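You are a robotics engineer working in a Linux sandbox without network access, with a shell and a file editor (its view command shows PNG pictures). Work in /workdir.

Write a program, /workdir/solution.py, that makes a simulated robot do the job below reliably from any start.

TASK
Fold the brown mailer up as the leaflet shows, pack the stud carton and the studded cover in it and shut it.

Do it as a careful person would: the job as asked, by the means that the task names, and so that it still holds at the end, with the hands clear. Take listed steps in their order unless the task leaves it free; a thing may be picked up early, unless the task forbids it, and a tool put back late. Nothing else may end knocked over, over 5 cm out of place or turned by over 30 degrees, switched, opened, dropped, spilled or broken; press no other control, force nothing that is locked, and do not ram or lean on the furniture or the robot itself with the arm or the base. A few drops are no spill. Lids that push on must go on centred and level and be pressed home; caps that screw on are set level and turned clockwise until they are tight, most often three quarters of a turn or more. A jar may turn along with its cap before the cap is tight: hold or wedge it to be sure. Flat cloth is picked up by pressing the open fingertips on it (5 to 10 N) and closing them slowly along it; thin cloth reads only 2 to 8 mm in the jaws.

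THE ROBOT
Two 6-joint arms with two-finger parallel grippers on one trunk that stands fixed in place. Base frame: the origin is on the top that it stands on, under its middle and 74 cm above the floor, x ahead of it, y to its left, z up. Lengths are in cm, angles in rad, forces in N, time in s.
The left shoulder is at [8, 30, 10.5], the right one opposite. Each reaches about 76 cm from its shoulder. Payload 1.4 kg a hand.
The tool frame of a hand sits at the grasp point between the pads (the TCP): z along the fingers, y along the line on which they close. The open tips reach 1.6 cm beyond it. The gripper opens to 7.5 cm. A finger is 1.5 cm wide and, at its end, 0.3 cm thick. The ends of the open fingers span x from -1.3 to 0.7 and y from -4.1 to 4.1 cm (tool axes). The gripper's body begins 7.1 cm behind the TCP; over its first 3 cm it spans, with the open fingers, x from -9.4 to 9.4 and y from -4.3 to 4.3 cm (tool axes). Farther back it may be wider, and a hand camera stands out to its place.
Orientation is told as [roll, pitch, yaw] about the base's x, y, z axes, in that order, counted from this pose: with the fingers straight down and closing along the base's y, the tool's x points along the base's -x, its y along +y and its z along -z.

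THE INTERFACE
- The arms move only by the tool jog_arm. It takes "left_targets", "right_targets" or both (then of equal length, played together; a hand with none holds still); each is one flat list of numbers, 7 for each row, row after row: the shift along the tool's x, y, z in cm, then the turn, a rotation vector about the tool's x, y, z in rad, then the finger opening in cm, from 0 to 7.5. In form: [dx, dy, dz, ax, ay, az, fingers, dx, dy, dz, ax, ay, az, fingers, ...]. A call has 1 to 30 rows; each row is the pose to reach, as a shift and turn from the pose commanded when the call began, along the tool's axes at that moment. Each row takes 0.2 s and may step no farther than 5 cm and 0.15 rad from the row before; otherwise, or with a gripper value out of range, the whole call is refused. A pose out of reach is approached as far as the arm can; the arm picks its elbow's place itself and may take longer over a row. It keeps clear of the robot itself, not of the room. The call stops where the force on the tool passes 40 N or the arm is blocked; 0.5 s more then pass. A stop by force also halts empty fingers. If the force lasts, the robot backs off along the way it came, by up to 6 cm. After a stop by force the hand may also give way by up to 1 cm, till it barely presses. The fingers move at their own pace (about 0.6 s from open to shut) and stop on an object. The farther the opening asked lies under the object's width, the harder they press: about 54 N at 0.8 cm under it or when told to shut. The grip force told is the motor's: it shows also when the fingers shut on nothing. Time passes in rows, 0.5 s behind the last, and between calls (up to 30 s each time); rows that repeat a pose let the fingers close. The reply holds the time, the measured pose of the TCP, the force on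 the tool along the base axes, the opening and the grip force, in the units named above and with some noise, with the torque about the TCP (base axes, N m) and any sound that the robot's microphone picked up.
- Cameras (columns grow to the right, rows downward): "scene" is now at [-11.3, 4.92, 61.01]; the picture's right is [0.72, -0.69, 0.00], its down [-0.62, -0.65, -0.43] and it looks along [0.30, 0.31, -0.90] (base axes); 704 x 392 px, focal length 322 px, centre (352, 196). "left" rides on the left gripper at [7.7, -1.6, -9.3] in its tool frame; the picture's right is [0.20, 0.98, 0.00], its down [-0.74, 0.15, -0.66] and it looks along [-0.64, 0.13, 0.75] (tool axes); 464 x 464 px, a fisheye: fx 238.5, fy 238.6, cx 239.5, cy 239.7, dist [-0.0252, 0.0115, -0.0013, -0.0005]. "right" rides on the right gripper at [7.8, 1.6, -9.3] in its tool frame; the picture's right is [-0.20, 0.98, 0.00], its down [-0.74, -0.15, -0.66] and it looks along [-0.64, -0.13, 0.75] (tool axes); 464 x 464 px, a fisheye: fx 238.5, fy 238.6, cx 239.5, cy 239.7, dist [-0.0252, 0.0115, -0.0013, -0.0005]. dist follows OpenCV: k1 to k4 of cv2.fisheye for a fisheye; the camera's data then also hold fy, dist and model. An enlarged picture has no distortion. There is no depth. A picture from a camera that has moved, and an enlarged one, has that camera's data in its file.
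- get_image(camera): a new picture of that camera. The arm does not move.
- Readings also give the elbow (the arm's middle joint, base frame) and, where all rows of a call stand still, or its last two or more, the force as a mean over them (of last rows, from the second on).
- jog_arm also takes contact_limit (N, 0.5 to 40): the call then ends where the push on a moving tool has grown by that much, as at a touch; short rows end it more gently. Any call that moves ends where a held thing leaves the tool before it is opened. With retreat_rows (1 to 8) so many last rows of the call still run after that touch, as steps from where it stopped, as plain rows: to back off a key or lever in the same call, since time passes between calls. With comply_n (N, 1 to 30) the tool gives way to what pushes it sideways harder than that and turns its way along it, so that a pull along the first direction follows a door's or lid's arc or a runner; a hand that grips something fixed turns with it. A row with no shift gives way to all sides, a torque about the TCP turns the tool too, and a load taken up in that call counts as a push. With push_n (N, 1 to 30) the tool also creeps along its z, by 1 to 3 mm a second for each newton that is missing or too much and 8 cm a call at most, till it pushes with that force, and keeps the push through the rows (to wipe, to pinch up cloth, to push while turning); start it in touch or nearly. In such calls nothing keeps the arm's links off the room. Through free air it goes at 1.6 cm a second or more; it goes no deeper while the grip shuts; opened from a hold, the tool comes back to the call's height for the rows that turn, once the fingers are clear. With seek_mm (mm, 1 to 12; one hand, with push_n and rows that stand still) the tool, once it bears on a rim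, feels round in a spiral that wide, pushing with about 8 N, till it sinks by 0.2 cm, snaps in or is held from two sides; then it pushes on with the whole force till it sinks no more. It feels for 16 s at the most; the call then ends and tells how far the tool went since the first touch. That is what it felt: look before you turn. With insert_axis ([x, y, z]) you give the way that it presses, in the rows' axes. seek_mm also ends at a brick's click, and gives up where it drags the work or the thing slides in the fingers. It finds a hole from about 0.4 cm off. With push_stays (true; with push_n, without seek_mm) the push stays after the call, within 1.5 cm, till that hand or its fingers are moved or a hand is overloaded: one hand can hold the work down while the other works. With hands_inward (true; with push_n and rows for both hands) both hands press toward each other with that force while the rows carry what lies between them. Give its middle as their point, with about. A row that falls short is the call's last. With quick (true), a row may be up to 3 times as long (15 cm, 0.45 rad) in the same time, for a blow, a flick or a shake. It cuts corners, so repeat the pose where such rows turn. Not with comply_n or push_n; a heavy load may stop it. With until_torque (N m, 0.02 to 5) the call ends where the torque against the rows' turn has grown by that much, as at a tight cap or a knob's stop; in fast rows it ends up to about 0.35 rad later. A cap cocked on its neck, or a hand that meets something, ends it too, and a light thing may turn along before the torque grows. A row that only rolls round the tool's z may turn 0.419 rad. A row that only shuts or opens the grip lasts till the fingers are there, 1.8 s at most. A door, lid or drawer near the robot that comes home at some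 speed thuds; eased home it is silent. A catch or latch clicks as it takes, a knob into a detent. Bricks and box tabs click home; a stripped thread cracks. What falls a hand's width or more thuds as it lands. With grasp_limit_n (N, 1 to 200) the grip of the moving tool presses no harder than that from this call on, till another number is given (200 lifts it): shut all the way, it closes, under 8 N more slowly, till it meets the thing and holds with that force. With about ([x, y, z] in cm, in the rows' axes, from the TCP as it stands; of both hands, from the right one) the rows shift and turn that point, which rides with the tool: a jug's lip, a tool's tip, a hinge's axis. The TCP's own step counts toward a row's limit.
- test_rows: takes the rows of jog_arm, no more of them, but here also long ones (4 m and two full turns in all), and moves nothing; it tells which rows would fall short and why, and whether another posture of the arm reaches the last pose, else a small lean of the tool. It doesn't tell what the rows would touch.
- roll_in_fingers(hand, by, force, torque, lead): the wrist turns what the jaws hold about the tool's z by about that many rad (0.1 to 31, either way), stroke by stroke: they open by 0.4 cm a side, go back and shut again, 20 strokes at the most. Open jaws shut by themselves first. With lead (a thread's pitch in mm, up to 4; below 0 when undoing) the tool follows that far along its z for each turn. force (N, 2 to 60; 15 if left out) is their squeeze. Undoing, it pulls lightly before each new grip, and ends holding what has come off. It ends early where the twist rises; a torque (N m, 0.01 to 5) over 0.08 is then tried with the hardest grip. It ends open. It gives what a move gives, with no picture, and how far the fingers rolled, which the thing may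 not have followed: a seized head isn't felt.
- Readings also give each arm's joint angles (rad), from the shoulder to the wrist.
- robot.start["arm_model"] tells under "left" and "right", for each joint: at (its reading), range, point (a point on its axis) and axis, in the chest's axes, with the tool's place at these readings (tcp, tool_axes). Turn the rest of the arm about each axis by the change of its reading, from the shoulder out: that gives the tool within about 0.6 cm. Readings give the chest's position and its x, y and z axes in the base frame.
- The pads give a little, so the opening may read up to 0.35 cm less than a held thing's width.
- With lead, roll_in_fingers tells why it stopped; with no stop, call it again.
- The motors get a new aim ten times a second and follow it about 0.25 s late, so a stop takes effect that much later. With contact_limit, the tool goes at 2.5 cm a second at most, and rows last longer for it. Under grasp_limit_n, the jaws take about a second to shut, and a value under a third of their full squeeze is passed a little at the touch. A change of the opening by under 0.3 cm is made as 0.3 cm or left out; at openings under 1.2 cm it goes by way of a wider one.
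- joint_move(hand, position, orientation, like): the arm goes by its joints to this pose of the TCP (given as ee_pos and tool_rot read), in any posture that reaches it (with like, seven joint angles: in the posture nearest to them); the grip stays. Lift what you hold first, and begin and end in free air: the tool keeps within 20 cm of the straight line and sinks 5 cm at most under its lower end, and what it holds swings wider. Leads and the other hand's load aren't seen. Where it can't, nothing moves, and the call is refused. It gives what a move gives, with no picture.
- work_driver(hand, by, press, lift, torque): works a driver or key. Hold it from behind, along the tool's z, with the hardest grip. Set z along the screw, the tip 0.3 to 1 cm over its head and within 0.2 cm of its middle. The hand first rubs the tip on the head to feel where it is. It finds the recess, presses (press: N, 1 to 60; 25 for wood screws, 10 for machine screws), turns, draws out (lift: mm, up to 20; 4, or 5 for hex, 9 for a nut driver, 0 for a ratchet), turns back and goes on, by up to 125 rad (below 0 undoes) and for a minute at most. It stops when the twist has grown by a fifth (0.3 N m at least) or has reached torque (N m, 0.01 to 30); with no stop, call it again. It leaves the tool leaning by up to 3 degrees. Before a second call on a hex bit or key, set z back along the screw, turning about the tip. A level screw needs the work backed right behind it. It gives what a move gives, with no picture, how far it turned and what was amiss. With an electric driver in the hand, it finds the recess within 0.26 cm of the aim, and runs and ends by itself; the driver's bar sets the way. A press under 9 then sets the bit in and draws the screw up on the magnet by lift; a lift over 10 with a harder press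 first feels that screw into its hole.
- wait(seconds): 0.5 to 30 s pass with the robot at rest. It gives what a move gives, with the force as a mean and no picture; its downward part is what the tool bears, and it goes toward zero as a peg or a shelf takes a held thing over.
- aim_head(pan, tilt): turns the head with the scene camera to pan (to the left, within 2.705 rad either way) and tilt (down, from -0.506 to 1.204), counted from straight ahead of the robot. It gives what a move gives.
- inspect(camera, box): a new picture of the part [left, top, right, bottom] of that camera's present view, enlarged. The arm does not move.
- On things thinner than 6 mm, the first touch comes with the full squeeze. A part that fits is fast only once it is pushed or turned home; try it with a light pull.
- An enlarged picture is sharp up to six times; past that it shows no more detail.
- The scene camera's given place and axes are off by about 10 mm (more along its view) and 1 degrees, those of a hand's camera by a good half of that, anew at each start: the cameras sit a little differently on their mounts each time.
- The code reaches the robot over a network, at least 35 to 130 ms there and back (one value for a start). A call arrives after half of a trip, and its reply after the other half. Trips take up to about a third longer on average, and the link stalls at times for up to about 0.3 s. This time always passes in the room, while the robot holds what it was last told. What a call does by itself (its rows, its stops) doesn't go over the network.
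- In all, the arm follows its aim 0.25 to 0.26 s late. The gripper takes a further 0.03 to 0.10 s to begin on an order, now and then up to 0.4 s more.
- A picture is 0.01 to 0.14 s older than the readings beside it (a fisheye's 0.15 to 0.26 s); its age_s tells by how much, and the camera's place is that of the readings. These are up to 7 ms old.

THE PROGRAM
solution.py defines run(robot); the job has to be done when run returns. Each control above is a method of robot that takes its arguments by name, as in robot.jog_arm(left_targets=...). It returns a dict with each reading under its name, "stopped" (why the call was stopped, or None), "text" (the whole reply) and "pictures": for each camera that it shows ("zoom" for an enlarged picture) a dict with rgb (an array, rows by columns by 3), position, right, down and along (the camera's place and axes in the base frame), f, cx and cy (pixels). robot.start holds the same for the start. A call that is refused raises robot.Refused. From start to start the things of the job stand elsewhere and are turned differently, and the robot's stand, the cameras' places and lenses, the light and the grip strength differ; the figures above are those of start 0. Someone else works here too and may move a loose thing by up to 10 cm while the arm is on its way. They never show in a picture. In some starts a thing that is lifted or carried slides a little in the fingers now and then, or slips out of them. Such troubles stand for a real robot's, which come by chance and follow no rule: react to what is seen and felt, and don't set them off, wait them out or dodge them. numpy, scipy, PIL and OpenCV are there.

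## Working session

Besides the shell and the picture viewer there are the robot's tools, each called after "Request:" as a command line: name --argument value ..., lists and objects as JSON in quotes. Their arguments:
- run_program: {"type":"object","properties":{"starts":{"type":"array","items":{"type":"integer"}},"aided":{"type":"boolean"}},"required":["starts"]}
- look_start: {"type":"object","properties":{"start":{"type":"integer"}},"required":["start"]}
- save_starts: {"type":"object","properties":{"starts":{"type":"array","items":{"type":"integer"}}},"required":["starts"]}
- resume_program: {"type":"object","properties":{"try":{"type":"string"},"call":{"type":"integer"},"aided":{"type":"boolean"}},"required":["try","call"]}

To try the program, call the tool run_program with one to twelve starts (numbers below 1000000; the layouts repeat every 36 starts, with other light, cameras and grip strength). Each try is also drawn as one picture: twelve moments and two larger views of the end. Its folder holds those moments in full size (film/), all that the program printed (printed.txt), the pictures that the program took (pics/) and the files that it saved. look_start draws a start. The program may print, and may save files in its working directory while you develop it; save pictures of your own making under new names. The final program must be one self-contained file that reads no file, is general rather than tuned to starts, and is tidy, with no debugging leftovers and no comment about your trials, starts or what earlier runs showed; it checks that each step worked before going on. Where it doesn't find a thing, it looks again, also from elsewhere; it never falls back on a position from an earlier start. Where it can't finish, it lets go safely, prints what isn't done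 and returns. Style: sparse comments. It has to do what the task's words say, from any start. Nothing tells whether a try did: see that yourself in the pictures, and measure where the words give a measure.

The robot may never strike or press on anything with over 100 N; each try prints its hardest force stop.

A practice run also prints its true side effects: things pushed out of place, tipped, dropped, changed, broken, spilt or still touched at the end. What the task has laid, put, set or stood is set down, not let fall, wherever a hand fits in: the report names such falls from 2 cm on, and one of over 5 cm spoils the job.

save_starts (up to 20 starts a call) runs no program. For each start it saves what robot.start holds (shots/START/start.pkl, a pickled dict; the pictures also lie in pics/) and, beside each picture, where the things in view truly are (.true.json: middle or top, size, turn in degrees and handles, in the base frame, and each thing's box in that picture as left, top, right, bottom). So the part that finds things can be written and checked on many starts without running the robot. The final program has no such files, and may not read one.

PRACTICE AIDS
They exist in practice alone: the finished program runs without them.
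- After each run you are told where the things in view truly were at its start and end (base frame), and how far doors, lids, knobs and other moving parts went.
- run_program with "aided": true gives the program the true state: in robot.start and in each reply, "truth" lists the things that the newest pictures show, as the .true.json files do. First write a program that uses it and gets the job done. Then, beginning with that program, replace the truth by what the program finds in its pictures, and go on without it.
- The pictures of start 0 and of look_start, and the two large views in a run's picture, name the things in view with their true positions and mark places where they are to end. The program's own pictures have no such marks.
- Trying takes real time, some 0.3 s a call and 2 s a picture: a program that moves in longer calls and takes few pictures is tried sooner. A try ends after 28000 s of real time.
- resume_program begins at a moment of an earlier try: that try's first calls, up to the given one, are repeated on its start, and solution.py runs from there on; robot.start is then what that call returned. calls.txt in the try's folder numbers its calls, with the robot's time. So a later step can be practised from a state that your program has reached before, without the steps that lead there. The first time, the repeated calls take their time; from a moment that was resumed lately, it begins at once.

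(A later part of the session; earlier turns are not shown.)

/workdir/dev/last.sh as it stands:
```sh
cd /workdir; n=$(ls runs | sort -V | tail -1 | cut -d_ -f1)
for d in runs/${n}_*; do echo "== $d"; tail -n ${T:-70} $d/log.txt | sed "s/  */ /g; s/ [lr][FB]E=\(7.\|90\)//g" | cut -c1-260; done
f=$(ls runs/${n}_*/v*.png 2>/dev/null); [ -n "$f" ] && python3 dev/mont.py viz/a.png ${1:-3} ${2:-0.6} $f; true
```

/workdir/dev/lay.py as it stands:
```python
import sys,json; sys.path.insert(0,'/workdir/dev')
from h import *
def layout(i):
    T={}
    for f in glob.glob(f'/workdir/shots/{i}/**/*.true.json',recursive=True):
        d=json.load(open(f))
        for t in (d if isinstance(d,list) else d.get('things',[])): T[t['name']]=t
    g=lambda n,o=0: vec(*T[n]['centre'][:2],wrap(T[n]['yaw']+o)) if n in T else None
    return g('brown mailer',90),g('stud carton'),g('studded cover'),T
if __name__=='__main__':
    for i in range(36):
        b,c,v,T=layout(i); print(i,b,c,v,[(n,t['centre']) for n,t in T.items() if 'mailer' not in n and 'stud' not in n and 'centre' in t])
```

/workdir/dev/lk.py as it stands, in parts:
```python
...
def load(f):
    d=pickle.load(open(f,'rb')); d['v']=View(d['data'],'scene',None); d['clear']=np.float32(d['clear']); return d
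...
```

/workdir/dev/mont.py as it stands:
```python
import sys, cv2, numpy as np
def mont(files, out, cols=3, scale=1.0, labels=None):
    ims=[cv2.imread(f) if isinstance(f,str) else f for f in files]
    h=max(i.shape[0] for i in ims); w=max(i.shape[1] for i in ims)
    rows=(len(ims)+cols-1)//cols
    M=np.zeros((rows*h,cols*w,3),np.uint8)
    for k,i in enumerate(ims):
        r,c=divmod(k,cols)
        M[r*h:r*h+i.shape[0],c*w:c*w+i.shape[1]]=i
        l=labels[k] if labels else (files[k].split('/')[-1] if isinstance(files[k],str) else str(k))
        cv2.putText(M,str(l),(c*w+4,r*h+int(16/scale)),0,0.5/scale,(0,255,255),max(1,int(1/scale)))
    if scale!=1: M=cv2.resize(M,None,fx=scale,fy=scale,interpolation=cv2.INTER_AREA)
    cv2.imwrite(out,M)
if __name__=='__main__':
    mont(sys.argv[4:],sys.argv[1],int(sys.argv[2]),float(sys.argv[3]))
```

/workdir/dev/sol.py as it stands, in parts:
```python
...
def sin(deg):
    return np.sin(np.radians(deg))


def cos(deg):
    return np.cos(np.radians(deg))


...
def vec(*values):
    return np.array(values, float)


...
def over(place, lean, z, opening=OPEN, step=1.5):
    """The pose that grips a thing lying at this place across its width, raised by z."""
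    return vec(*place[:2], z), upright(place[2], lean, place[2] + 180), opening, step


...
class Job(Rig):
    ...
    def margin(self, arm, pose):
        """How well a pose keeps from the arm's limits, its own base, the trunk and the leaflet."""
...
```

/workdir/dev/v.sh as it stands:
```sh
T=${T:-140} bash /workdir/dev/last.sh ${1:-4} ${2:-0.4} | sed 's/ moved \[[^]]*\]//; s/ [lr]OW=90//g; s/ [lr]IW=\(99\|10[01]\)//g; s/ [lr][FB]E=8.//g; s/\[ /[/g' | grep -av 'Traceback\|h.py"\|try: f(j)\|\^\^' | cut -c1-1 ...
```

Request:
resume_program --try "077_start4" --call 301 --aided true

```text
start 4: the program ran to its end; ended at 820 s after 126 calls; force stops 0; side effects: none; picture: runs/083_start4/film.png
truly, at the start (base frame, cm): brown mailer middle [22.8, 8.7, 0.2], turned 63.0 degrees; stud carton middle [27.4, 37.9, 1.0], turned -33.0 degrees; brown mailer inside top [22.4, 8.9, 0.3], turned 63.0 degrees; studded cover middle [10.5, 47.9, 0.9], turned 165.0 degrees; brown mailer right inner wall middle [32.2, 27.0, 0.2], turned to 0.0 degrees (shut 90.0, open 0.0); brown mailer right wall top middle [30.7, 24.1, 0.2], turned to 0.0 degrees (shut 90.0, open 0.0); brown mailer right outer wall middle [29.1, 21.1, 0.2], turned to 0.0 degrees (shut 90.0, open 0.0); brown mailer right front ear middle [36.9, 16.3, 0.2], turned to -0.0 degrees (shut 90.0, open 0.0); brown mailer right back ear middle [20.7, 24.6, 0.2], turned to 0.0 degrees (shut 90.0, open 0.0); brown mailer front wall middle [31.0, 4.5, 0.2], turned to 0.0 degrees (shut 90.0, open 0.0); brown mailer left front ear middle [24.8, -7.2, 0.2], turned to -0.0 degrees (shut 90.0, open 0.0); brown mailer right lid wing middle [11.9, 27.7, 0.2], turned to 0.0 degrees (shut 90.0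, open 0.0); brown mailer back wall middle [14.6, 12.9, 0.2], turned to -0.0 degrees (shut 90.0, open 0.0); brown mailer left inner wall middle [13.4, -9.7, 0.2], turned to 0.0 degrees (shut 90.0, open 0.0); brown mailer left wall top middle [14.9, -6.7, 0.2], turned to 0.0 degrees (shut 90.0, open 0.0); brown mailer left outer wall middle [16.5, -3.7, 0.2], turned to 0.0 degrees (shut 90.0, open 0.0)
truly, at the end (base frame, cm): brown mailer middle [26.6, -6.2, 0.2], turned -100.0 degrees; studded cover middle [13.5, 41.7, 0.9], turned 161.0 degrees; brown mailer right lid wing middle [30.3, -19.0, 12.4], turned to 0.9 degrees (shut 90.0, open 0.0); brown mailer right outer wall middle [24.7, -16.8, 3.2], turned to 89.6 degrees (shut 90.0, open 0.0); brown mailer lid middle [32.5, -7.3, 12.2], turned to 1.4 degrees (shut 90.0, open 0.0); brown mailer tuck flap middle [32.3, -7.2, 20.9], turned to -0.1 degrees (shut 90.0, open 0.0); brown mailer left outer wall middle [28.6, 4.5, 3.2], turned to 89.6 degrees (shut 90.0, open 0.0); brown mailer left wall top middle [28.5, 4.2, 6.3], turned to 80.7 degrees (shut 90.0, open 0.0); brown mailer left inner wall middle [28.5, 3.8, 3.4], turned to 98.5 degrees (shut 90.0, open 0.0); brown mailer back wall middle [32.7, -7.3, 3.2], turned to 90.0 degrees (shut 90.0, open 0.0); brown mailer front wall middle [20.6, -5.1, 3.2], turned to 89.3 degrees (shut 90.0, open 0.0); brown mailer left lid wing middle [34.7, 4.5, 12.4], turned to 0.5 degrees (shut 90.0, open 0.0)
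truly, parts that move: brown mailer right inner wall turns from 90 (shut) to 0 (open) degrees: 0 at the start, 0 to 110.8 on the way, 98.5 at the end; brown mailer right wall top turns from 90 (shut) to 0 (open) degrees: 0 at the start, 0 to 99.5 on the way, 80.7 at the end; brown mailer right outer wall turns from 90 (shut) to 0 (open) degrees: 0 at the start, 0 to 90.5 on the way, 89.6 at the end; brown mailer right front ear turns from 90 (shut) to 0 (open) degrees: -0 at the start, -0 to 90.2 on the way, 89.5 at the end; brown mailer right back ear turns from 90 (shut) to 0 (open) degrees: 0 at the start, 0 to 99.1 on the way, 89.5 at the end; brown mailer front wall turns from 90 (shut) to 0 (open) degrees: 0 at the start, 0 to 89.4 on the way, 89.3 at the end; brown mailer left front ear turns from 90 (shut) to 0 (open) degrees: -0 at the start, -0 to 90 on the way, 89.5 at the end; brown mailer right lid wing turns from 90 (shut) to 0 (open) degrees: 0 at the start, 0 to 0.9 on the way, 0.9 at the end
```

```bash
cd /workdir; bash dev/v.sh
```

```text
== runs/083_start4
[301] MARK roll t=606 box [27.3 7.2 9. ] FW=89 BW=70 lOW=46 rOW=48 lWT=13 rWT=10
[303] LOOK 0.011 err [0.2 0.21 0.05] FW=90/89 BW=72/70 0.2s
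[307] up tip [-0.38 12.88 3.6 ] F[4.0, -5.8, 1.3] op 5.94 box [27.1 7.7 10. ] FW=89 BW=70 rBE=94 lOW=46 lWT=13 rWT=32 rIW=9
[308] caged tip [0.11 11.35 5.08] F[-1.2, -6.7, 0.5] op 5.63 box [27. 7.7 10. ] FW=89 BW=70 rBE=99 lOW=46 lWT=13 rWT=53 rIW=14
[313] ear tip [3.24 10.83 3.21] F[2.9, 0.9, 1.5] op 0.22 box [26.9 7.6 8. ] FW=89 BW=85 lBE=94 lOW=46 lWT=13 rWT=56 rIW=10
 [314] TIGHT arms 1.5 trunk 7.1 own 11.1
[314] backed tip [0.08 10.21 4.29] F[-0.3, -2.1, 2.4] op 4.66 box [26.9 7.6 8. ] FW=87 BW=85 lBE=94 lOW=46 lWT=13 rWT=98 rIW=16
 [315] TIGHT arms 1.6 trunk 7.1 own 10.0
 [316] TIGHT arms 0.5 trunk 7.1 own 10.0
[317] low tip [0.2 10.19 3.47] F[-0.7, -2.5, 2.8] op 3.46 box [26.9 7.5 8. ] FW=87 BW=89 lBE=94 lOW=46 lWT=13 rWT=99 rIW=39
 [318] TIGHT arms 0.6 trunk 7.1 own 10.0
[319] squeezed tip [0.11 10.24 2.58] F[1.4, 1.5, 5.4] op 0.86 box [26.9 7.6 7. ] FW=87 BW=90 lBE=95 lOW=46 lWT=13 rWT=69 rIW=111
 [320] TIGHT arms 1.7 trunk 7.5 own 10.0
[321] light 0.80 13.4 tip [-0.53 10.52 3.45] F[1.6, 0.5, -3.1] op 0.94 box [26.7 6.7 6. ] tilt 2 FW=87 BW=89 lBE=95 lOW=46 lWT=13 rWT=77 rIW=103
 [322] TIGHT arms 1.8 trunk 6.9 own 10.0
 [322] TXT ['heard: click, click']
[322] slid 2 tip [-0.19 10.31 2.08] F[-2.9, -1.7, 14.1] op 0.92 box [26.6 7. 7. ] FW=87 BW=89 lBE=93 lOW=46 lWT=13 rWT=80
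 [323] TIGHT arms 1.7 trunk 7.1 own 10.0
 [324] TIGHT arms 1.7 trunk 7.5 own 10.0
 [326] TIGHT arms 2.0 trunk 7.5 own 10.5
[328] LOOK 0.020 err [0.13 0.28 0.16] FW=90/87 BW=90/90 0.2s
[328] MARK roll t=674 box [27.4 6.9 10. ] tilt 1 FW=87 BW=90 lOW=46 lWT=13 rWT=81
[330] LOOK 0.017 err [0.31 0.24 0.2 ] FW=90/87 BW=90/90 0.2s
[334] up tip [-0.49 11.82 4.31] F[3.5, 2.5, -0.4] op 5.98 box [27.1 -8.3 -11. ] tilt 1 FW=87 BW=90 lWT=31 rWT=81 lIW=10
[335] caged tip [-0.25 11.35 4.78] F[0.4, 2.8, 1.6] op 5.67 box [27.1 -8.3 -11. ] tilt 1 FW=87 BW=90 lWT=57 rWT=81 lIW=11
 [336] TIGHT arms 1.2 trunk 7.2 own 9.5
[336] backed tip [-0.03 10.42 4.38] F[-0.3, 3.2, 2.2] op 4.66 box [27.1 -8.2 -11. ] tilt 1 FW=87 BW=90 lWT=99 rWT=81 lIW=13
 [337] TIGHT arms 0.4 trunk 7.2 own 9.5
[338] low tip [0.14 10.06 3.62] F[-0.9, 2.0, 2.7] op 3.46 box [27.2 -8.2 -11. ] tilt 1 FW=87 BW=90 lWT=99 rWT=81 lIW=35
 [339] TIGHT arms 0.6 trunk 7.3 own 9.5
[339] squeezed tip [0.23 10.16 2.8 ] F[0.7, -2.0, 5.5] op 0.86 box [27.2 -8.2 -11. ] tilt 1 FW=87 BW=90 lWT=70 rWT=81 lIW=110
 [340] TIGHT arms 1.7 trunk 7.7 own 9.5
 [341] TIGHT arms 1.7 trunk 7.7 own 9.5
[341] light 0.80 11.7 tip [-0.68 10.24 4. ] F[-1.5, 0.1, -0.6] op 0.92 box [27.2 -7.6 -10. ] FW=87 BW=90 lWT=70 rWT=81 lIW=110
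 [342] TIGHT arms 1.7 trunk 7.1 own 9.5
 [342] TXT ['heard: click, click']
[342] slid 2 tip [-0.28 10.07 2.73] F[-4.6, 4.8, 17.1] op 0.94 box [27.2 -7.8 -11. ] tilt 1 FW=89 BW=90 lWT=80 rWT=81
 [343] TIGHT arms 1.8 trunk 7.3 own 9.5
 [344] TIGHT arms 1.7 trunk 7.7 own 9.5
 [345] TIGHT arms 1.7 trunk 7.7 own 9.5
 [346] TIGHT arms 1.7 trunk 7.7 own 9.4
[348] LOOK 0.009 err [0.29 0.11 0.08] FW=90/89 BW=90/90 0.2s
[348] MARK begin packing the carton t=721 box [27.1 -7.4 -10. ] tilt 1 FW=89 BW=90 lWT=81 rWT=81 rIW=98
[351] LOOK 0.013 err [0.29 0.07 0.17] FW=90/89 BW=91/90 0.2s
[354] carton 0.9541059136390686 [27.32 38. 148. ] err -0.1 0.1 1
[357] hand carton 0.9402334094047546 [27.38 38.06 148. ] err -0.0 0.2 1
 l p [27.51 38.08 0.11] dp [0.02 -0.01 0.05] dR [0.1 -0.3 -0. ] F [-1.4, 1.7, 3.6] op 4.95
 l p [26.9 -11.18 0.48] dp [-0.16 0.01 0.39] dR [-0.3 0.1 0.2] F [0.3, 0.3, 2.1] op 4.95
[372] LOOK 0.014 err [0.28 0.07 0.22] FW=90/89 BW=91/90 0.2s
[375] carton 0.9488368034362793 [27.06 -11.06 170. ] err 0.3 0.0 0
[375] MARK begin packing the cover t=763 box [27.1 -7.4 -10. ] FW=89 BW=90 lWT=81 rWT=81 lIW=98 rIW=98
[376] LOOK 0.012 err [0.22 0.1 0.07] FW=90/89 BW=90/90 0.2s
[379] cover 0.7872546315193176 [10.34 47.76 165. ] err -0.2 -0.1 0
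 [380] MOVED cover [10.5 47.9 165. ] [11.6 45.7 165. ]
 [381] MOVED cover [11.6 45.7 165. ] [13.5 41.7 161. ]
[382] hand cover 0.5620918273925781 [14. 44.22 341. ] err 0.5 2.5 0
[382] LOST
[387] LOOK 0.013 err [0.24 0.07 0.34] FW=90/89 BW=90/90 0.2s
[390] cover 0.44174113869667053 [10.14 43.8 265. ] err -3.4 2.1 -76
[393] cover 0.5013753175735474 [37.98 53.28 168. ] err 24.5 11.6 7
[396] cover 0.583901047706604 [38.42 -54.86 13. ] err 24.9 -96.6 32
[399] cover 0.5106773972511292 [20.32 75.1 122. ] err 6.8 33.4 -39
[402] cover 0.5058841109275818 [11.1 40.86 238. ] err -2.4 -0.8 77
[405] cover 0.4671999514102936 [8.62 43.1 165. ] err -4.9 1.4 4
[408] cover 0.5003740191459656 [38.02 53.3 170. ] err 24.5 11.6 9
[411] cover 0.583156168460846 [38.42 -54.86 13. ] err 24.9 -96.6 32
[413] cover 0.4776822328567505 [48.84 70.86 77. ] err 35.3 29.2 -84
[416] cover 0.45877283811569214 [8.84 42.28 54. ] err -4.7 0.6 73
[421] cover 0.7422652840614319 [13.34 41.74 161. ] err -0.2 0.0 0
 [424] TIGHT arms 44.3 trunk 20.3 own 1.3
[426] hand cover 0.673825740814209 [13.02 41.8 161. ] err -0.5 0.1 0
 [427] TIGHT arms 44.5 trunk 20.4 own 0.9
 [427] TXT ["left hand out of reach, approached as far as the arm can: row 1 (row 1: the arm would meet the robot's body; short by 1.0 cm and 0.017 rad)"]
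trace(arm, [over(place, lean, 4), over(place, lean, 2.8), over(place, lean, 0.1, step=0.6)], 1)
 File "/workdir/dev/sol.py", line 264, in trace
 self.go({arm: [(p + lead, *rest)]}, **options)
 super().go(w,*a,**k)
 File "/workdir/dev/sol.py", line 258, in go
 self.play({arm: r[1:] for arm, r in rows.items()}, hold, **options)
 return super().play(rows,*a,**k)
 File "/workdir/dev/sol.py", line 236, in play
 raise Failed(f"a move ended early ({stopped})")
sol.Failed: a move ended early (out of reach)
```

```bash
cd /workdir; ls runs | tail -2; grep -l test_rows runs/*/calls.txt | head; cat dev/t_self.py; cat dev/t_park.py; grep -ah "would meet" runs/*/log.txt | cut -c1-220 | sort | uniq | head -20
```

```text
082_start4
083_start4
runs/028_start13/calls.txt
runs/070_start4/calls.txt
runs/071_start4/calls.txt
import sys; sys.path[:0]=['/workdir/dev']
from h import *
out,arms=pickle.load(open('/workdir/runs/070_start4/tr.pkl','rb')); A={a.name:a for a in arms}
def met(a,q):
    f=a.fit; a.fit=np.zeros(18); b=a.balls(q,OPEN); a.fit=f
    idx=np.r_[0:36,len(b)-7:len(b)]; H=b[idx]
    up=(cdist(H[:,:3],b[36:43,:3])-b[36:43,3]-H[:,3:]); base=norm(H[:,:3]-[*a.base[:2],3])-4.5-H[:,3]
    t=np.hypot(np.maximum(norm(b[:,:2])-4.8,0),np.maximum(b[:,2]-12,0))-b[:,3]
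    i,k=np.unravel_index(up.argmin(),up.shape)
    return up.min(),idx[i],k,base.min(),idx[base.argmin()],t.min(),t.argmin(),b[t.argmin(),:3]
bad=[];ok=[]
for n,qs,t in out:
    m=re.search(r'\(row (\d+): (.*?);',t)
    if m and 'body' not in m[2]: continue
    k=int(m[1])-1 if m else 30
    if m: bad.append(met(A[n],qs[k]))
    ok+= [met(A[n],q) for q in qs[max(0,k-4):k-1 if m else k]]
for b in sorted(bad,key=lambda b:-min(b[0],b[3],b[5]))[::3]: print('BAD up %.1f (%d,%d) base %.1f (%d) trunk %.1f (%d) %s'%b)
print(len(bad),len(ok))
for c in (0,3,5):
  for b in sorted(ok,key=lambda b:b[c])[:12:3]: print('OK  up %.1f (%d,%d) base %.1f (%d) trunk %.1f (%d) %s'%b)
import sys; sys.path.insert(0,'/workdir/dev')
from lay import *
S0=pickle.load(open('/workdir/shots/0/start.pkl','rb'))
class Rb: start=S0
class P(Job):
    def log(s,*a): s.out.append(f'{a[1][:3]} {a[2][0]} m{a[3]:.1f} l{a[5]} ->{a[6]}')
    def locate_thing(s,n): pass
    def go(s,w,**k):
        (a,way),=w.items(); pts=np.array([x[0] for x in way]); s.out.append(f'(max {pts[:,0].max():.0f},{pts[:,1].max():.0f} m{min(s.margin(a,x) for x in way):.1f})')
    def transfer(s,arm,n,flip,lean,goal,gate=None): s.haul(arm,n,lean,s.things[n]+[0,0,flip],goal); s.things[n]=goal+np.random.normal(0,[.3,.3,2])
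for i in (map(int,sys.argv[1:]) if sys.argv[1:] else range(36)):
    j=P(Rb); j.out=[]; j.box,c,v,_=layout(i); j.things=dict(carton=c,cover=v); j.table=vec(35,max(33.5 if i in(14,17,24,34) else 35 if i in(2,15,16,18,28,29,33) else 40,c[1]+3,v[1]+3)); t=time.time()
    try:
        for n in sorted(THINGS,key=lambda n:-j.things[n][1]): j.park(n)
        j.box=vec(28,-4,0)
        for n in THINGS:
            if j.grips_on(n,[j.left],[36])[0][0]<.2: j.shift(n,14)
            m,_,f,l=j.grips_on(n,[j.left],[36])[0]; j.out.append(f'P{m:.1f}'); j.haul(j.left,n,36,j.things[n]+[0,0,f],vec(28,14.5,0)); j.things[n]=vec(28,-8,0)
    except Failed as e: j.out.append('FAILED '+str(e))
    print(i,*j.out,'%.0fs'%(time.time()-t))
   [141] TXT ['left hand out of reach, approached as far as the arm can: row 11 (row 11: the arm would meet the other arm; short by 1.8 cm and 0.052 rad)']
   [150] TXT ['left hand out of reach, approached as far as the arm can: row 3 (row 3: the arm would meet the other arm; short by 0.9 cm and 0.017 rad)']
   [153] TXT ["left hand out of reach, approached as far as the arm can: row 3 (row 3: the arm would meet the robot's body; short by 1.3 cm and 0.0 rad)"]
   [171] TXT ['left hand out of reach, approached as far as the arm can: row 10 (row 10: the arm would meet the other arm; short by 0.9 cm and 0.052 rad)', 'hardest press of base, trunk or arm so far: 43 N', 'stops so fa
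   [178] TXT ['left hand out of reach, approached as far as the arm can: row 4 (row 4: the arm would meet the other arm; short by 0.6 cm and 0.0 rad)', 'hardest press of base, trunk or arm so far: 43 N', 'stops so far: 1
   [200] TXT ["right hand out of reach, approached as far as the arm can: row 1 (row 1: the arm would meet the robot's body; short by 0.4 cm and 0.035 rad)"]
   [201] TXT ["right hand out of reach, approached as far as the arm can: row 2 (row 2: the arm would meet the robot's body; short by 1.6 cm and 0.017 rad)"]
   [211] TXT ['left hand out of reach, approached as far as the arm can: row 1 (row 1: the arm would meet the other arm; short by 0.7 cm and 0.017 rad)']
   [233] TXT ['right hand out of reach, approached as far as the arm can: row 19 (row 19: the arm would meet the other arm; short by 2.2 cm and 0.035 rad)']
   [334] TXT ["left hand out of reach, approached as far as the arm can: row 10 (row 10: the arm would meet the robot's body; short by 0.7 cm and 0.035 rad)"]
   [363] TXT ["right hand out of reach, approached as far as the arm can: row 1 (row 1: the arm would meet the robot's body; short by 0.8 cm and 0.017 rad)"]
   [412] TXT ["left hand out of reach, approached as far as the arm can: row 5 (row 5: the arm would meet the robot's body; short by 0.8 cm and 0.0 rad)"]
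   [418] TXT ["left hand out of reach, approached as far as the arm can: row 5 (row 5: the arm would meet the robot's body; short by 1.0 cm and 0.0 rad)"]
   [424] TXT ["left hand out of reach, approached as far as the arm can: row 5 (row 5: the arm would meet the robot's body; short by 0.8 cm and 0.0 rad)"]
   [427] TXT ["left hand out of reach, approached as far as the arm can: row 1 (row 1: the arm would meet the robot's body; short by 1.0 cm and 0.017 rad)"]
left hand would fall short: row 13, 14, 15, 16, 17, 18, 19, 20, 21, 22, 23, 24, 25, 26, 27, 28, 29, 30 (row 13: the arm would meet the robot's body; short by 0.6 cm and 0.07 rad; no clear posture reaches the last pose fr
left hand would fall short: row 14, 15, 16, 17, 18, 19, 20, 21, 22, 23, 24, 25, 26, 27, 28, 29, 30 (row 14: the arm would meet the robot's body; short by 0.6 cm and 0.052 rad; no clear posture reaches the last pose from 
left hand would fall short: row 29, 30 (row 29: the arm would meet the robot's body; short by 0.4 cm and 0.035 rad; no clear posture reaches the last pose from here; it does with the tool turned by [0.14, 0.227, 0.035] r
left hand would fall short: row 6, 7, 8, 9, 10, 11, 12, 13, 14, 15, 16, 17, 18, 19 (row 6: the arm would meet the robot's body; short by 0.3 cm and 0.0 rad; no clear posture reaches the last pose from [4.4, 3.4, 2.4, 1.4
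```

```bash
cd /workdir; cat dev/fake.py | cut -c1-260
```

```text
# rough offline stand-in for the robot (own MuJoCo model), for dry runs and move design
import mujoco, pickle, copy
from h import *
from mont import mont
S0=pickle.load(open('/workdir/shots/0/start.pkl','rb'))
def f(v,s=.01): return ' '.join('%.6g'%(x*s) for x in np.ravel(v))
class Fake:
    class Refused(Exception): pass
    def __init__(s,box=(23,0,0),mu=0.5,muf=0.72,items=((19,47,67),(2,53,-77)),angles={},edge=37,low=0,homes=None):
        s.edge=edge;s.A={h:Arm(h,S0) for h in('left','right')};mesh=[]
        def M(v,extra=''):
            mesh.append(f'<mesh name="m{len(mesh)}" vertex="{f(v)}"/>');return f'<geom type="mesh" mesh="m{len(mesh)-1}" {extra}/>'
        def B(lo,hi,extra=''): return f'<geom type="box" pos="{f((vec(*lo)+hi)/2)}" size="{f(abs(vec(*hi)-lo)/2)}" {extra}/>'
        C=lambda n:f'name="{n}" class="card"'
        R_=lambda n,x0,x1,y0,y1:B((x0,y0,0),(x1,y1,.3),C(n))
        P_=lambda n,pts:M([(x,y,z) for x,y in pts for z in(0,.3)],C(n))
        def J(n,p,ax,L,g,kids=''): return f'<body name="{n}"><joint name="{n}" pos="{f([*p,.15])}" axis="{f(ax,1)}" stiffness="{.0046*L}" damping="{.0003*L}" armature="2e-5" range="{-140 if n[1:] in("FE","BE","WG") else low} {175 if n[1:] in("WG","LAP") else 1
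        LR=(('l',1),('r',-1))
        def ears(t,e): return ''.join(J(c+t,(0,10.49*g),(g,0,0),5.5,P_(c+t,[(e*x,g*y) for x,y in[(12.05,10.5),(11.8,13.74),(10.46,16.24),(6.88,16.24),(6.48,15.85),(6.48,10.5)]])) for c,g in LR)
        wings=''.join(J(c+'WG',(0,9.7*g),(g,0,0),11,P_(c+'WG',[(x,g*y) for x,y in[(12.6,9.7),(12.75,10.67),(13.35,11.8),(14.25,12.7),(15.9,13.85),(17.65,14.85),(21.8,14.85),(23.62,9.7)]])) for c,g in LR)
        flap=J('FLAP',(24.26,0),(0,-1,0),18.4,P_('FLAP',[(x,g*y) for g in(1,-1) for x,y in[(24.26,9.22),(27.5,9.22),(28.6,8.93),(29.4,8.12),(29.7,7)]]))
        sides=''.join(J(c+'OW',(0,10.83*g),(g,0,0),12.3,R_(c+'OW',-6.24,6.24,10.83*g,16.94*g),J(c+'WT',(0,16.94*g),(g,0,0),11.8,R_(c+'WT',-5.9,5.9,16.94*g,17.6*g),J(c+'IW',(0,17.6*g),(g,0,0),11.8,R_(c+'IW',-5.75,5.75,17.6*g,23.5*g)))) for c,g in LR)
        body=f'<body name="box" pos="{f([box[0],box[1],0])}" euler="0 0 {box[2]}"><freejoint/>'+R_('floor',-6.15,6.15,-10.83,10.83)+J('FW',(-6.15,0),(0,1,0),21,R_('FW',-12.28,-6.15,-10.49,10.49),ears('FE',-1))+J('BW',(6.15,0),(0,-1,0),21,R_('BW',6.15,12.24,-10
        for n,it,sz,col in zip(('carton','cover'),items,((8.5,5,2),(7.8,5.4,1.8)),('.1 .25 .7 1','.9 .9 .9 1')):
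            body+=f'<body name="{n}" pos="{f([it[0],it[1],sz[2]/2+(it[3] if len(it)>3 else 0)])}" euler="0 0 {it[2]}"><freejoint/><geom name="{n}" type="box" size="{f(sz,.005)}" mass=".04" rgba="{col}" friction=".5"/></body>'
        act='';eq=''
        for h,a in s.A.items():
            c=h[0];T=lambda v:(np.array(v,float)-TIP)@a.R0.T+a.p0
            G=lambda n:f'name="{c}.{n}" contype="{4 if c=="l" else 8}" conaffinity="{11 if c=="l" else 7}" friction="{muf}" rgba=".15 .15 .15 1" mass=".1" condim="4"'
            bx=lambda x,y,z:T([(i,j,k) for i in x for j in y for k in z])
            cap=lambda p,q,r,n:f'<geom type="capsule" fromto="{f([p,q])}" size="{r/100}" {G(n)}/>'
            p=a.points
            ax=a.axes;knee=p[2]+.06*(p[3]-p[2])+.22*np.cross(p[3]-p[2],ax[2]);hub=p[5]+3.7*a.side*ax[5]
            g=[cap(p[0],p[1],3,'sh'),cap(p[1],p[2],3.4,'upper'),cap(p[2],knee,4.5,'elbow')+cap(knee,p[3],3.4,'fore'),cap(p[3],hub,3.4,'w1')+cap(hub,hub+7.7*a.side*ax[4],3.3,'wm'),cap(hub,p[5],2.9,'w2'),
               M(bx((-9.6,.5),(-4.3,4.3),(-8.7,-6.6)),G('palm'))+cap(T([-4.45,0,-10]),T([-4.45,0,-14]),2.9,'motor')+M(bx((7,9.6),(-1.7*a.side-1.3,-1.7*a.side+1.3),(-12.3,-9.6)),G('cam'))+cap(T([-2,0,-12.4]),T([7,-1.6*a.side,-11.3]),.6,'stalk')]
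            for i in range(6):
                body+=f'<body gravcomp="1"><joint name="{c}{i}" pos="{f(p[i])}" axis="{f(a.axes[i],1)}" damping="{[5,5,5,1.5,1.5,1][i]}" armature=".03" frictionloss="{[.35,.63,.84,.1,.16,.07][i]}" solimpfriction=".99 .999 .001"/>{g[i]}'
                act+=f'<position joint="{c}{i}" kp="{[80,80,80,20,20,10][i]}"/>'
            for k,sg in enumerate((1,-1)):
                sec=[(-.65,1.6,.3),(-4.1,-2.3,1.35),(-6,-3.7,2.1),(-10.2,-5.3,2.9),(-10.2,-6.6,2.9)]
                v=''.join(M(T([(x,sg*y,z) for x0,z,t in sec[u:u+2] for x in(.55,x0) for y in(0,t)]),G("f%d%s"%(k,"'"*u)).replace('mass=".1"','mass=".025"')) for u in range(4))
                body+=f'<body gravcomp="1"><joint name="{c}f{k}" type="slide" axis="{f(a.R0[:,1]*sg,1)}" damping="300" range="0 .0375"/>{v}</body>'
            act+=f'<position joint="{c}f0" kp="20000" forcerange="-100 100"/>';eq+=f'<joint joint1="{c}f0" joint2="{c}f1" solref=".004 1" solimp=".99 .999 .001"/>'
            body+='</body>'*6
        for c in 'lr':
            for n in('OW','WT','IW'): eq+=f'<joint name="e{c}{n}" joint1="{c}{n}" polycoef="1.5708 0 0 0 0" active="false" solref=".01 1"/>'
        s.m=m=mujoco.MjModel.from_xml_string(f'<mujoco><option timestep=".002" integrator="implicitfast" cone="elliptic" impratio="3"/><default><geom solref=".004 1" solimp=".95 .99 .001"/><default class="card"><geom density="90" friction="{mu}" rgba=".8 .62 .
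        s.d=d=mujoco.MjData(m);s.N=[n for n in SH.values() if n!='box'];s.ix=np.array([m.joint(n).qposadr[0] for n in s.N])
        for n,v in angles.items():
            v=v if isinstance(v,tuple) else (v,v);i=m.joint(n).qposadr[0];d.qpos[i],m.qpos_spring[i]=np.radians(v)
        s.q={};s.cmd={};s.op={}
        for k,(h,a) in enumerate(s.A.items()):
            s.q[h]=a.zero.copy() if not homes else a.solve(*Job.rest_pose(None,a)[:2])[0]
            s.cmd[h]=a.chain(s.q[h])[:2];s.op[h]=7.5;i=m.joint(h[0]+'0').qposadr[0];d.qpos[i:i+6]=d.ctrl[7*k:7*k+6]=s.q[h]-a.zero;d.qpos[i+6:i+8]=d.ctrl[7*k+6]=.0375
        s.head=[0,1.1];s.hits={};s.film=[];s.every=None;s.sound='';mujoco.mj_forward(m,d);s.step(.2,d.ctrl.copy())
        s.start={**s.reply(),'arm_model':S0['arm_model'],'time':0}
    def step(s,T,ctrl):
        m,d=s.m,s.d;c0=d.ctrl.copy();n=int(round(T/.02));F=np.zeros(6)
        for i in range(n):
            d.ctrl[:]=c0+(ctrl-c0)*(i+1)/n;mujoco.mj_step(m,d,10)
            th=d.qpos[s.ix];r=m.qpos_spring[s.ix];r=np.where(th>r,np.maximum(r,.55*(th-.122)),np.minimum(r,th+.384));r+=np.maximum(.63*(th-.122)-r,0)*.02/3*(th>r);m.qpos_spring[s.ix]=r
            for c in 'lr':
                a=np.cumsum([d.joint(c+n).qpos[0] for n in('OW','WT','IW')])
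                if abs(10.83+np.cos(a)@[6.11,.66,5.9]-10.2)<.2 and abs(a[2]-4.71)<.15 and not d.eq_active[m.equality(f'e{c}OW').id]:
                    s.sound='click'
                    for n_ in('OW','WT','IW'): d.eq_active[m.equality(f'e{c}{n_}').id]=1
            if i%3==0:
                for k in np.nonzero((m.geom_contype[d.contact.geom]>2).any(1))[0]:
                    mujoco.mj_contactForce(m,d,int(k),F);key='/'.join(sorted((m.geom(int(g)).name for g in d.contact.geom[k]),key=lambda x:'.' not in x));s.hits[key]=max(s.hits.get(key,0),F[0])
            if s.every and round(d.time/.02)%round(s.every/.02)==0: s.film.append((d.time,d.qpos.copy()))
    def reply(s):
        d=s.d;r={'stopped':None,'text':'','heard':s.sound,'time':round(d.time,2),'chest position':S0['chest position'],'head pan, tilt':s.head};s.sound=''
        for h,a in s.A.items():
            i=s.m.joint(h[0]+'0').qposadr[0];q=d.qpos[i:i+6]+a.zero;p,R=a.chain(q)[:2]
            r.update({h+'_joint angles':np.insert(q,2,0),h+'_ee_pos':p-R@TIP,h+'_tool_rot':Rotation.from_matrix(R@DOWN).as_euler('xyz'),h+'_opening':round(100*(d.qpos[i+6]+d.qpos[i+7]),2),h+'_ft_force':[0,0,0]})
        r['truth']=[{'name':n,'now':round(np.degrees(d.joint(n).qpos[0]),1)} for n in s.N]
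        for n,b,o in(('box','box',-90),('stud carton','carton',0),('studded cover','cover',0)):
            R=d.body(b).xmat.reshape(3,3);r['truth'].append({'name':n,'centre':(d.body(b).xpos*100).round(1),'yaw':round(bearing(R[:,0])+o,1),'tilt':round(np.degrees(np.arccos(min(1,R[2,2]))))})
        return r
    def jog_arm(s,left_targets=None,right_targets=None,grasp_limit_n=None,**k):
        T={h:np.reshape(t,(-1,7)) for h,t in(('left',left_targets),('right',right_targets)) if t is not None};c0=dict(s.cmd)
        for h,t in T.items():
            z=np.vstack([np.zeros(7),t]);Rs=Rotation.from_rotvec(z[:,3:6])
            if norm(np.diff(z[:,:3],axis=0)).max()>5 or (Rs[:-1].inv()*Rs[1:]).magnitude().max()>.15 or len(t)>30: raise s.Refused('step')
            if grasp_limit_n: s.m.actuator_forcerange[6+7*(h=='right')]=vec(-2,2)*min(grasp_limit_n,50)
        for i in range(len(t)):
            ctrl=s.d.ctrl.copy()
            for h,t in T.items():
                a=s.A[h];p0,R0=c0[h];R=R0@turn(t[i,3:6]);p=p0+R0@(t[i,:3]-TIP)+R@TIP;s.cmd[h]=p,R
                s.q[h],_=a.solve(p,R,s.q[h]);o=7*(h=='right');ctrl[o:o+6]=s.q[h]-a.zero;ctrl[o+6]=t[i,6]/200
            s.step(.2,ctrl)
        s.step(.5,ctrl);return s.reply()
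    def test_rows(s,**k): return {'stopped':None,'text':'ok'}
    def wait(s,seconds): s.step(seconds,s.d.ctrl.copy());return s.reply()
    def aim_head(s,pan,tilt): s.head=[pan,tilt];return s.reply()
    def render(s,p,R,rays,d=None):
        d=d or s.d;h,w=rays.shape[:2];v=unit(rays)@R.T;g=np.zeros(h*w,np.int32);t=np.zeros(h*w);n=np.zeros(h*w*3)
        mujoco.mj_multiRay(s.m,d,np.array(p,float)/100,v.ravel(),None,1,-1,g,t,n,h*w,5.)
        n=n.reshape(-1,3);sh=.55+.3*np.abs(n@unit([-.3,.4,.85]))+.15*np.abs((n*v.reshape(-1,3)).sum(1))
        return (s.m.geom_rgba[g,:3]*sh[:,None]*255*(g>=0)[:,None]).astype(np.uint8).reshape(h,w,3),g.reshape(h,w)
    def get_image(s,camera,box=None):
        if camera=='scene':
            R=rz(np.degrees(s.head[0]))@ry(np.degrees(s.head[1]))@np.array([[0,0,1],[-1,0,0],[0,-1,0]]);p=vec(-9.5,0,61);c={'f':300.,'cx':352,'cy':196};w,h=704,392
            if box is not None:
                k=min(704/(box[2]-box[0]),704/(box[3]-box[1]));w,h=int((box[2]-box[0])*k),int((box[3]-box[1])*k);c={'f':300*k,'cx':(352-box[0])*k,'cy':(196-box[1])*k}
            u,v=np.meshgrid(np.arange(w)+.5,np.arange(h)+.5);rays=np.dstack([(u-c['cx'])/c['f'],(v-c['cy'])/c['f'],u*0+1])
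        else:
            a=s.A[camera];c0=S0['pictures'][camera];p0,R0=a.reading(S0);p1,R1=a.reading(s.reply())
            p=p1+R1@R0.T@(c0['position']-p0);R=R1@R0.T@np.c_[c0['right'],c0['down'],c0['along']];c={'f':238.,'cx':232,'cy':232,'model':'fisheye','dist':[0,0,0,0]}
            u,v=np.meshgrid(np.arange(464)-231.5,np.arange(464)-231.5);r=np.hypot(u,v);rays=np.dstack([u/r*np.sin(r/238),v/r*np.sin(r/238),np.cos(r/238)])
            s.m.geom(camera[0]+'.cam').rgba[3]=0
        c.update(rgb=s.render(p,R,rays)[0],position=p,right=R[:,0],down=R[:,1],along=R[:,2]);s.m.geom_rgba[:,3]=1
        return {'stopped':None,'text':'','pictures':{'zoom' if box is not None else camera:c}}
    def inspect(s,camera,box): return s.get_image(camera,box)
    def view(s,az=180,el=40,at=(23,0,5),half=20,size=(300,240),qpos=None):
        d=s.d
        if qpos is not None: d=mujoco.MjData(s.m);d.qpos[:]=qpos;mujoco.mj_forward(s.m,d)
        R=rz(az+180)@ry(el)@np.array([[0,0,1],[-1,0,0],[0,-1,0]]);u,v=np.meshgrid(np.arange(size[0])-size[0]/2,np.arange(size[1])-size[1]/2);F=size[0]/2/half*90
        hide=[s.m.geom(n).id for n in('trunk','l.sh','r.sh','l.upper','r.upper','l.elbow','r.elbow')];c=s.m.geom_rgba.copy();s.m.geom_rgba[s.m.geom_contype==4]=[.4,.6,.9,1];s.m.geom_rgba[s.m.geom_contype==8]=[.5,.8,.5,1];s.m.geom_rgba[hide,3]=0
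        im,g=s.render(vec(*at)-90*R[:,2],R,np.dstack([u/F,v/F,u*0+1]),d);s.m.geom_rgba[:]=c
        im[1:,1:][(g[1:,1:]!=g[:-1,1:])|(g[1:,1:]!=g[1:,:-1])]//=2;return im[...,::-1].copy()
    def strip(s,views,n=8,cols=4,t0=0,t1=1e9,out='/workdir/viz/a.png'):
        F=[x for x in s.film if t0<=x[0]<=t1];F=[F[i] for i in np.linspace(0,len(F)-1,n).astype(int)]
        mont([s.view(qpos=q,**v) for v in views for t,q in F],out,cols,1,['%.1f'%t for v in views for t,q in F])
class Dry(Dev):
    def mark(s,tag): s.show(tag)
    def snap(s,*a,**k): pass
    def save(s,*a,**k): pass
    def show(s,tag=''):
        super().show('t=%.1f '%s.last['time']+tag);h=s.robot.hits
        if h: print('        hits',' '.join(f'{k}:{v:.1f}' for k,v in h.items() if v>.02))
        h.clear()
def dry(**k):
    r=Fake(homes=True,**k);r.every=.2;j=Dry(r);j.cheat();return r,j
TRAY=dict(FW=(89,83),BW=(89,83),**{c+n:(90,80) for c in'lr' for n in('FE','BE','OW','WT','IW')})
```

```bash
cd /workdir; python3 dev/t_self.py | cut -c1-110 | head -40; cat > /tmp/t2.py <<'E'
import sys; sys.path[:0]=['/workdir/dev','/workdir']
from h import *
class R: start=pickle.load(open('/workdir/shots/4/start.pkl','rb'))
j=Job(R); a=j.left
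print('rel  ',*[f'{y:>9}' for y in range(-90,91,22)])
for r in (10,12,14,16,18,21,25,35,42,46,50):
    p=a.base[:2]+r*vec(cos(30),sin(30)); row=[]
    for y in range(-90,91,22):
        best=max((min(j.margin(a,over(vec(*p,30+y+f),l,z)) for z in (0,6)),l,f) for f in (0,180) for l in (-45,-30,-15,0,15,27,38))
        row.append(f'{best[0]:4.1f}/{best[1]:3d}{"f" if best[2] else " "}')
    print(f'{r:4d} ',*row)
E
python3 /tmp/t2.py
```

```text
BAD up 2.4 (13,0) base 5.6 (1) trunk 4.0 (18) [ 6.88  7.24 13.49]
BAD up 2.9 (12,0) base 6.7 (2) trunk 1.7 (19) [-1.9  -7.62 12.52]
BAD up 1.2 (13,0) base 5.0 (13) trunk 13.6 (35) [  5.28 -18.76  17.52]
BAD up 1.1 (12,0) base 5.3 (12) trunk 10.3 (18) [  3.66 -15.57  15.28]
BAD up 0.9 (13,0) base 4.1 (13) trunk 19.6 (35) [ 16.34 -20.87  12.8 ]
BAD up 0.8 (13,0) base 2.9 (13) trunk 17.9 (0) [ 16.52 -16.31   7.46]
BAD up 0.8 (13,0) base 4.8 (5) trunk 14.9 (19) [12.86 16.64 13.24]
BAD up 0.7 (5,0) base 5.3 (1) trunk 12.4 (19) [ 4.89 16.3  18.5 ]
BAD up 0.7 (35,0) base 6.9 (35) trunk 3.3 (18) [ 2.94 -8.36 14.45]
BAD up 0.7 (12,0) base 5.2 (12) trunk 11.5 (18) [  9.37 -14.93  12.78]
BAD up 0.6 (35,0) base 7.0 (35) trunk 5.3 (19) [ 0.34  9.12 17.14]
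BAD up 0.6 (13,0) base 3.2 (5) trunk 20.6 (39) [  3.3  -26.75  22.13]
BAD up 0.6 (35,1) base 7.5 (35) trunk 9.6 (18) [ 11.84 -10.23  13.87]
BAD up 0.6 (4,0) base 4.2 (0) trunk 12.7 (13) [ 9.72 16.13 15.59]
BAD up 0.5 (14,0) base 5.3 (12) trunk 9.5 (19) [  5.47 -12.71  18.03]
BAD up 0.5 (35,2) base 5.9 (0) trunk 3.8 (61) [ 1.26 -4.79 19.49]
BAD up 0.5 (11,0) base 3.7 (1) trunk 6.5 (18) [ 7.95  9.53 14.01]
BAD up 0.4 (13,0) base 4.6 (1) trunk 20.2 (39) [ -0.6  -27.41  20.06]
BAD up 0.4 (22,0) base 4.9 (35) trunk 17.0 (35) [ 7.32 22.8  11.82]
BAD up 0.4 (35,0) base 6.7 (35) trunk 21.3 (36) [  7.68 -28.91  10.48]
BAD up 0.4 (35,1) base 7.4 (5) trunk 18.9 (17) [19.37 16.1   8.11]
BAD up 0.4 (35,0) base 3.6 (35) trunk 21.7 (12) [ 20.95 -19.01  12.46]
BAD up 0.3 (12,0) base 4.2 (10) trunk 12.2 (18) [  8.69 -16.2    9.58]
BAD up 0.3 (11,0) base 3.8 (1) trunk 11.7 (19) [ 6.15 16.4  15.24]
BAD up 0.3 (35,1) base 8.8 (35) trunk 18.6 (19) [17.76 16.39 16.99]
BAD up 0.3 (13,0) base 4.0 (1) trunk 11.6 (19) [ 8.78 15.39 13.82]
BAD up 0.3 (13,0) base 3.5 (5) trunk 21.0 (35) [  9.19 -25.07  19.26]
BAD up 0.3 (13,0) base 0.4 (3) trunk 23.8 (36) [  7.21 -31.59  10.48]
BAD up 0.2 (35,1) base 7.6 (35) trunk 3.0 (19) [ 5.52  7.23 12.71]
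BAD up 0.2 (35,1) base 7.7 (35) trunk 15.7 (16) [ 17.41 -13.37  13.38]
BAD up 0.2 (35,0) base 5.7 (35) trunk 6.4 (61) [12.07  2.6  18.67]
BAD up 0.2 (35,1) base 7.7 (35) trunk 19.8 (13) [15.53 21.11 14.72]
BAD up 0.1 (35,0) base 5.9 (35) trunk 21.8 (38) [  4.02 -29.31  18.27]
BAD up 0.1 (5,0) base 4.0 (1) trunk 19.8 (39) [  2.7  -26.21  21.65]
BAD up 0.1 (35,1) base 6.2 (35) trunk 1.4 (61) [ 2.4   1.89 17.12]
BAD up 0.1 (35,1) base 9.1 (35) trunk 10.5 (19) [12.46 10.49 15.18]
BAD up 0.0 (35,0) base 6.4 (35) trunk 20.6 (12) [ 19.63 -18.71  13.73]
BAD up 0.0 (35,1) base 6.2 (4) trunk 12.6 (57) [ 18.04 -11.19  13.16]
BAD up -0.0 (12,0) base 4.9 (12) trunk 19.3 (39) [-1.21 26.72 19.19]
BAD up -0.0 (35,0) base 4.8 (35) trunk 9.5 (18) [ 10.12 -11.18  15.7 ]
rel         -90       -68       -46       -24        -2        20        42        64        86
  10  -1.1/-45   0.1/-45  -0.3/-45  -0.2/-45   0.3/-45   1.1/-45   1.6/-30   1.2/-45  -0.7/-45 
  12   0.3/-45   1.3/-30   0.8/-45   0.8/-45   0.9/-30   2.0/-30   2.6/-15   2.3/-30   0.8/-45 
  14   1.9/-45   2.8/-30   2.2/-30   1.5/-30   1.8/-30   1.9/-30   3.3/-15   3.2/-15   2.4/-45 
  16   3.1/-30   3.7/-15   2.9/-15   1.8/-30   1.9/-15   3.2/-15   4.0/  0   3.8/  0   3.5/-30 
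  18   4.0/-15f  4.0/  0   3.7/  0   3.2/-15   3.1/-15   3.2/  0   4.0/  0   4.0/  0   4.0/-15 
  21   4.0/-15f  4.0/-30f  4.0/ 15   3.9/  0   4.0/  0   3.9/  0   4.0/ 15   4.0/ 27   4.0/-30f
  25   4.0/ 15   4.0/-30f  4.0/ 27   4.0/  0   3.9/ 15   4.0/  0   4.0/ 27   4.0/-30f  4.0/ 15 
  35   4.0/ 15   4.0/ 38   4.0/ 27   4.0/ 38   4.0/ 38   4.0/ 27   4.0/ 38   4.0/ 15   4.0/ 15 
  42   3.1/  0   4.0/ 38   4.0/ 27   4.0/ 27   4.0/ 38   4.0/ 27   4.0/ 38   4.0/ 15   3.3/-15f
  46   1.7/  0   4.0/ 38   4.0/ 27   4.0/ 27   4.0/ 15   4.0/ 27   4.0/ 27   3.9/ 27   2.0/-15f
  50  -60.0/  0f  3.9/ 38   4.0/ 38   4.0/ 27   3.9/ 38   4.0/ 27   4.0/ 38   4.0/ 38  -47.0/  0 
```

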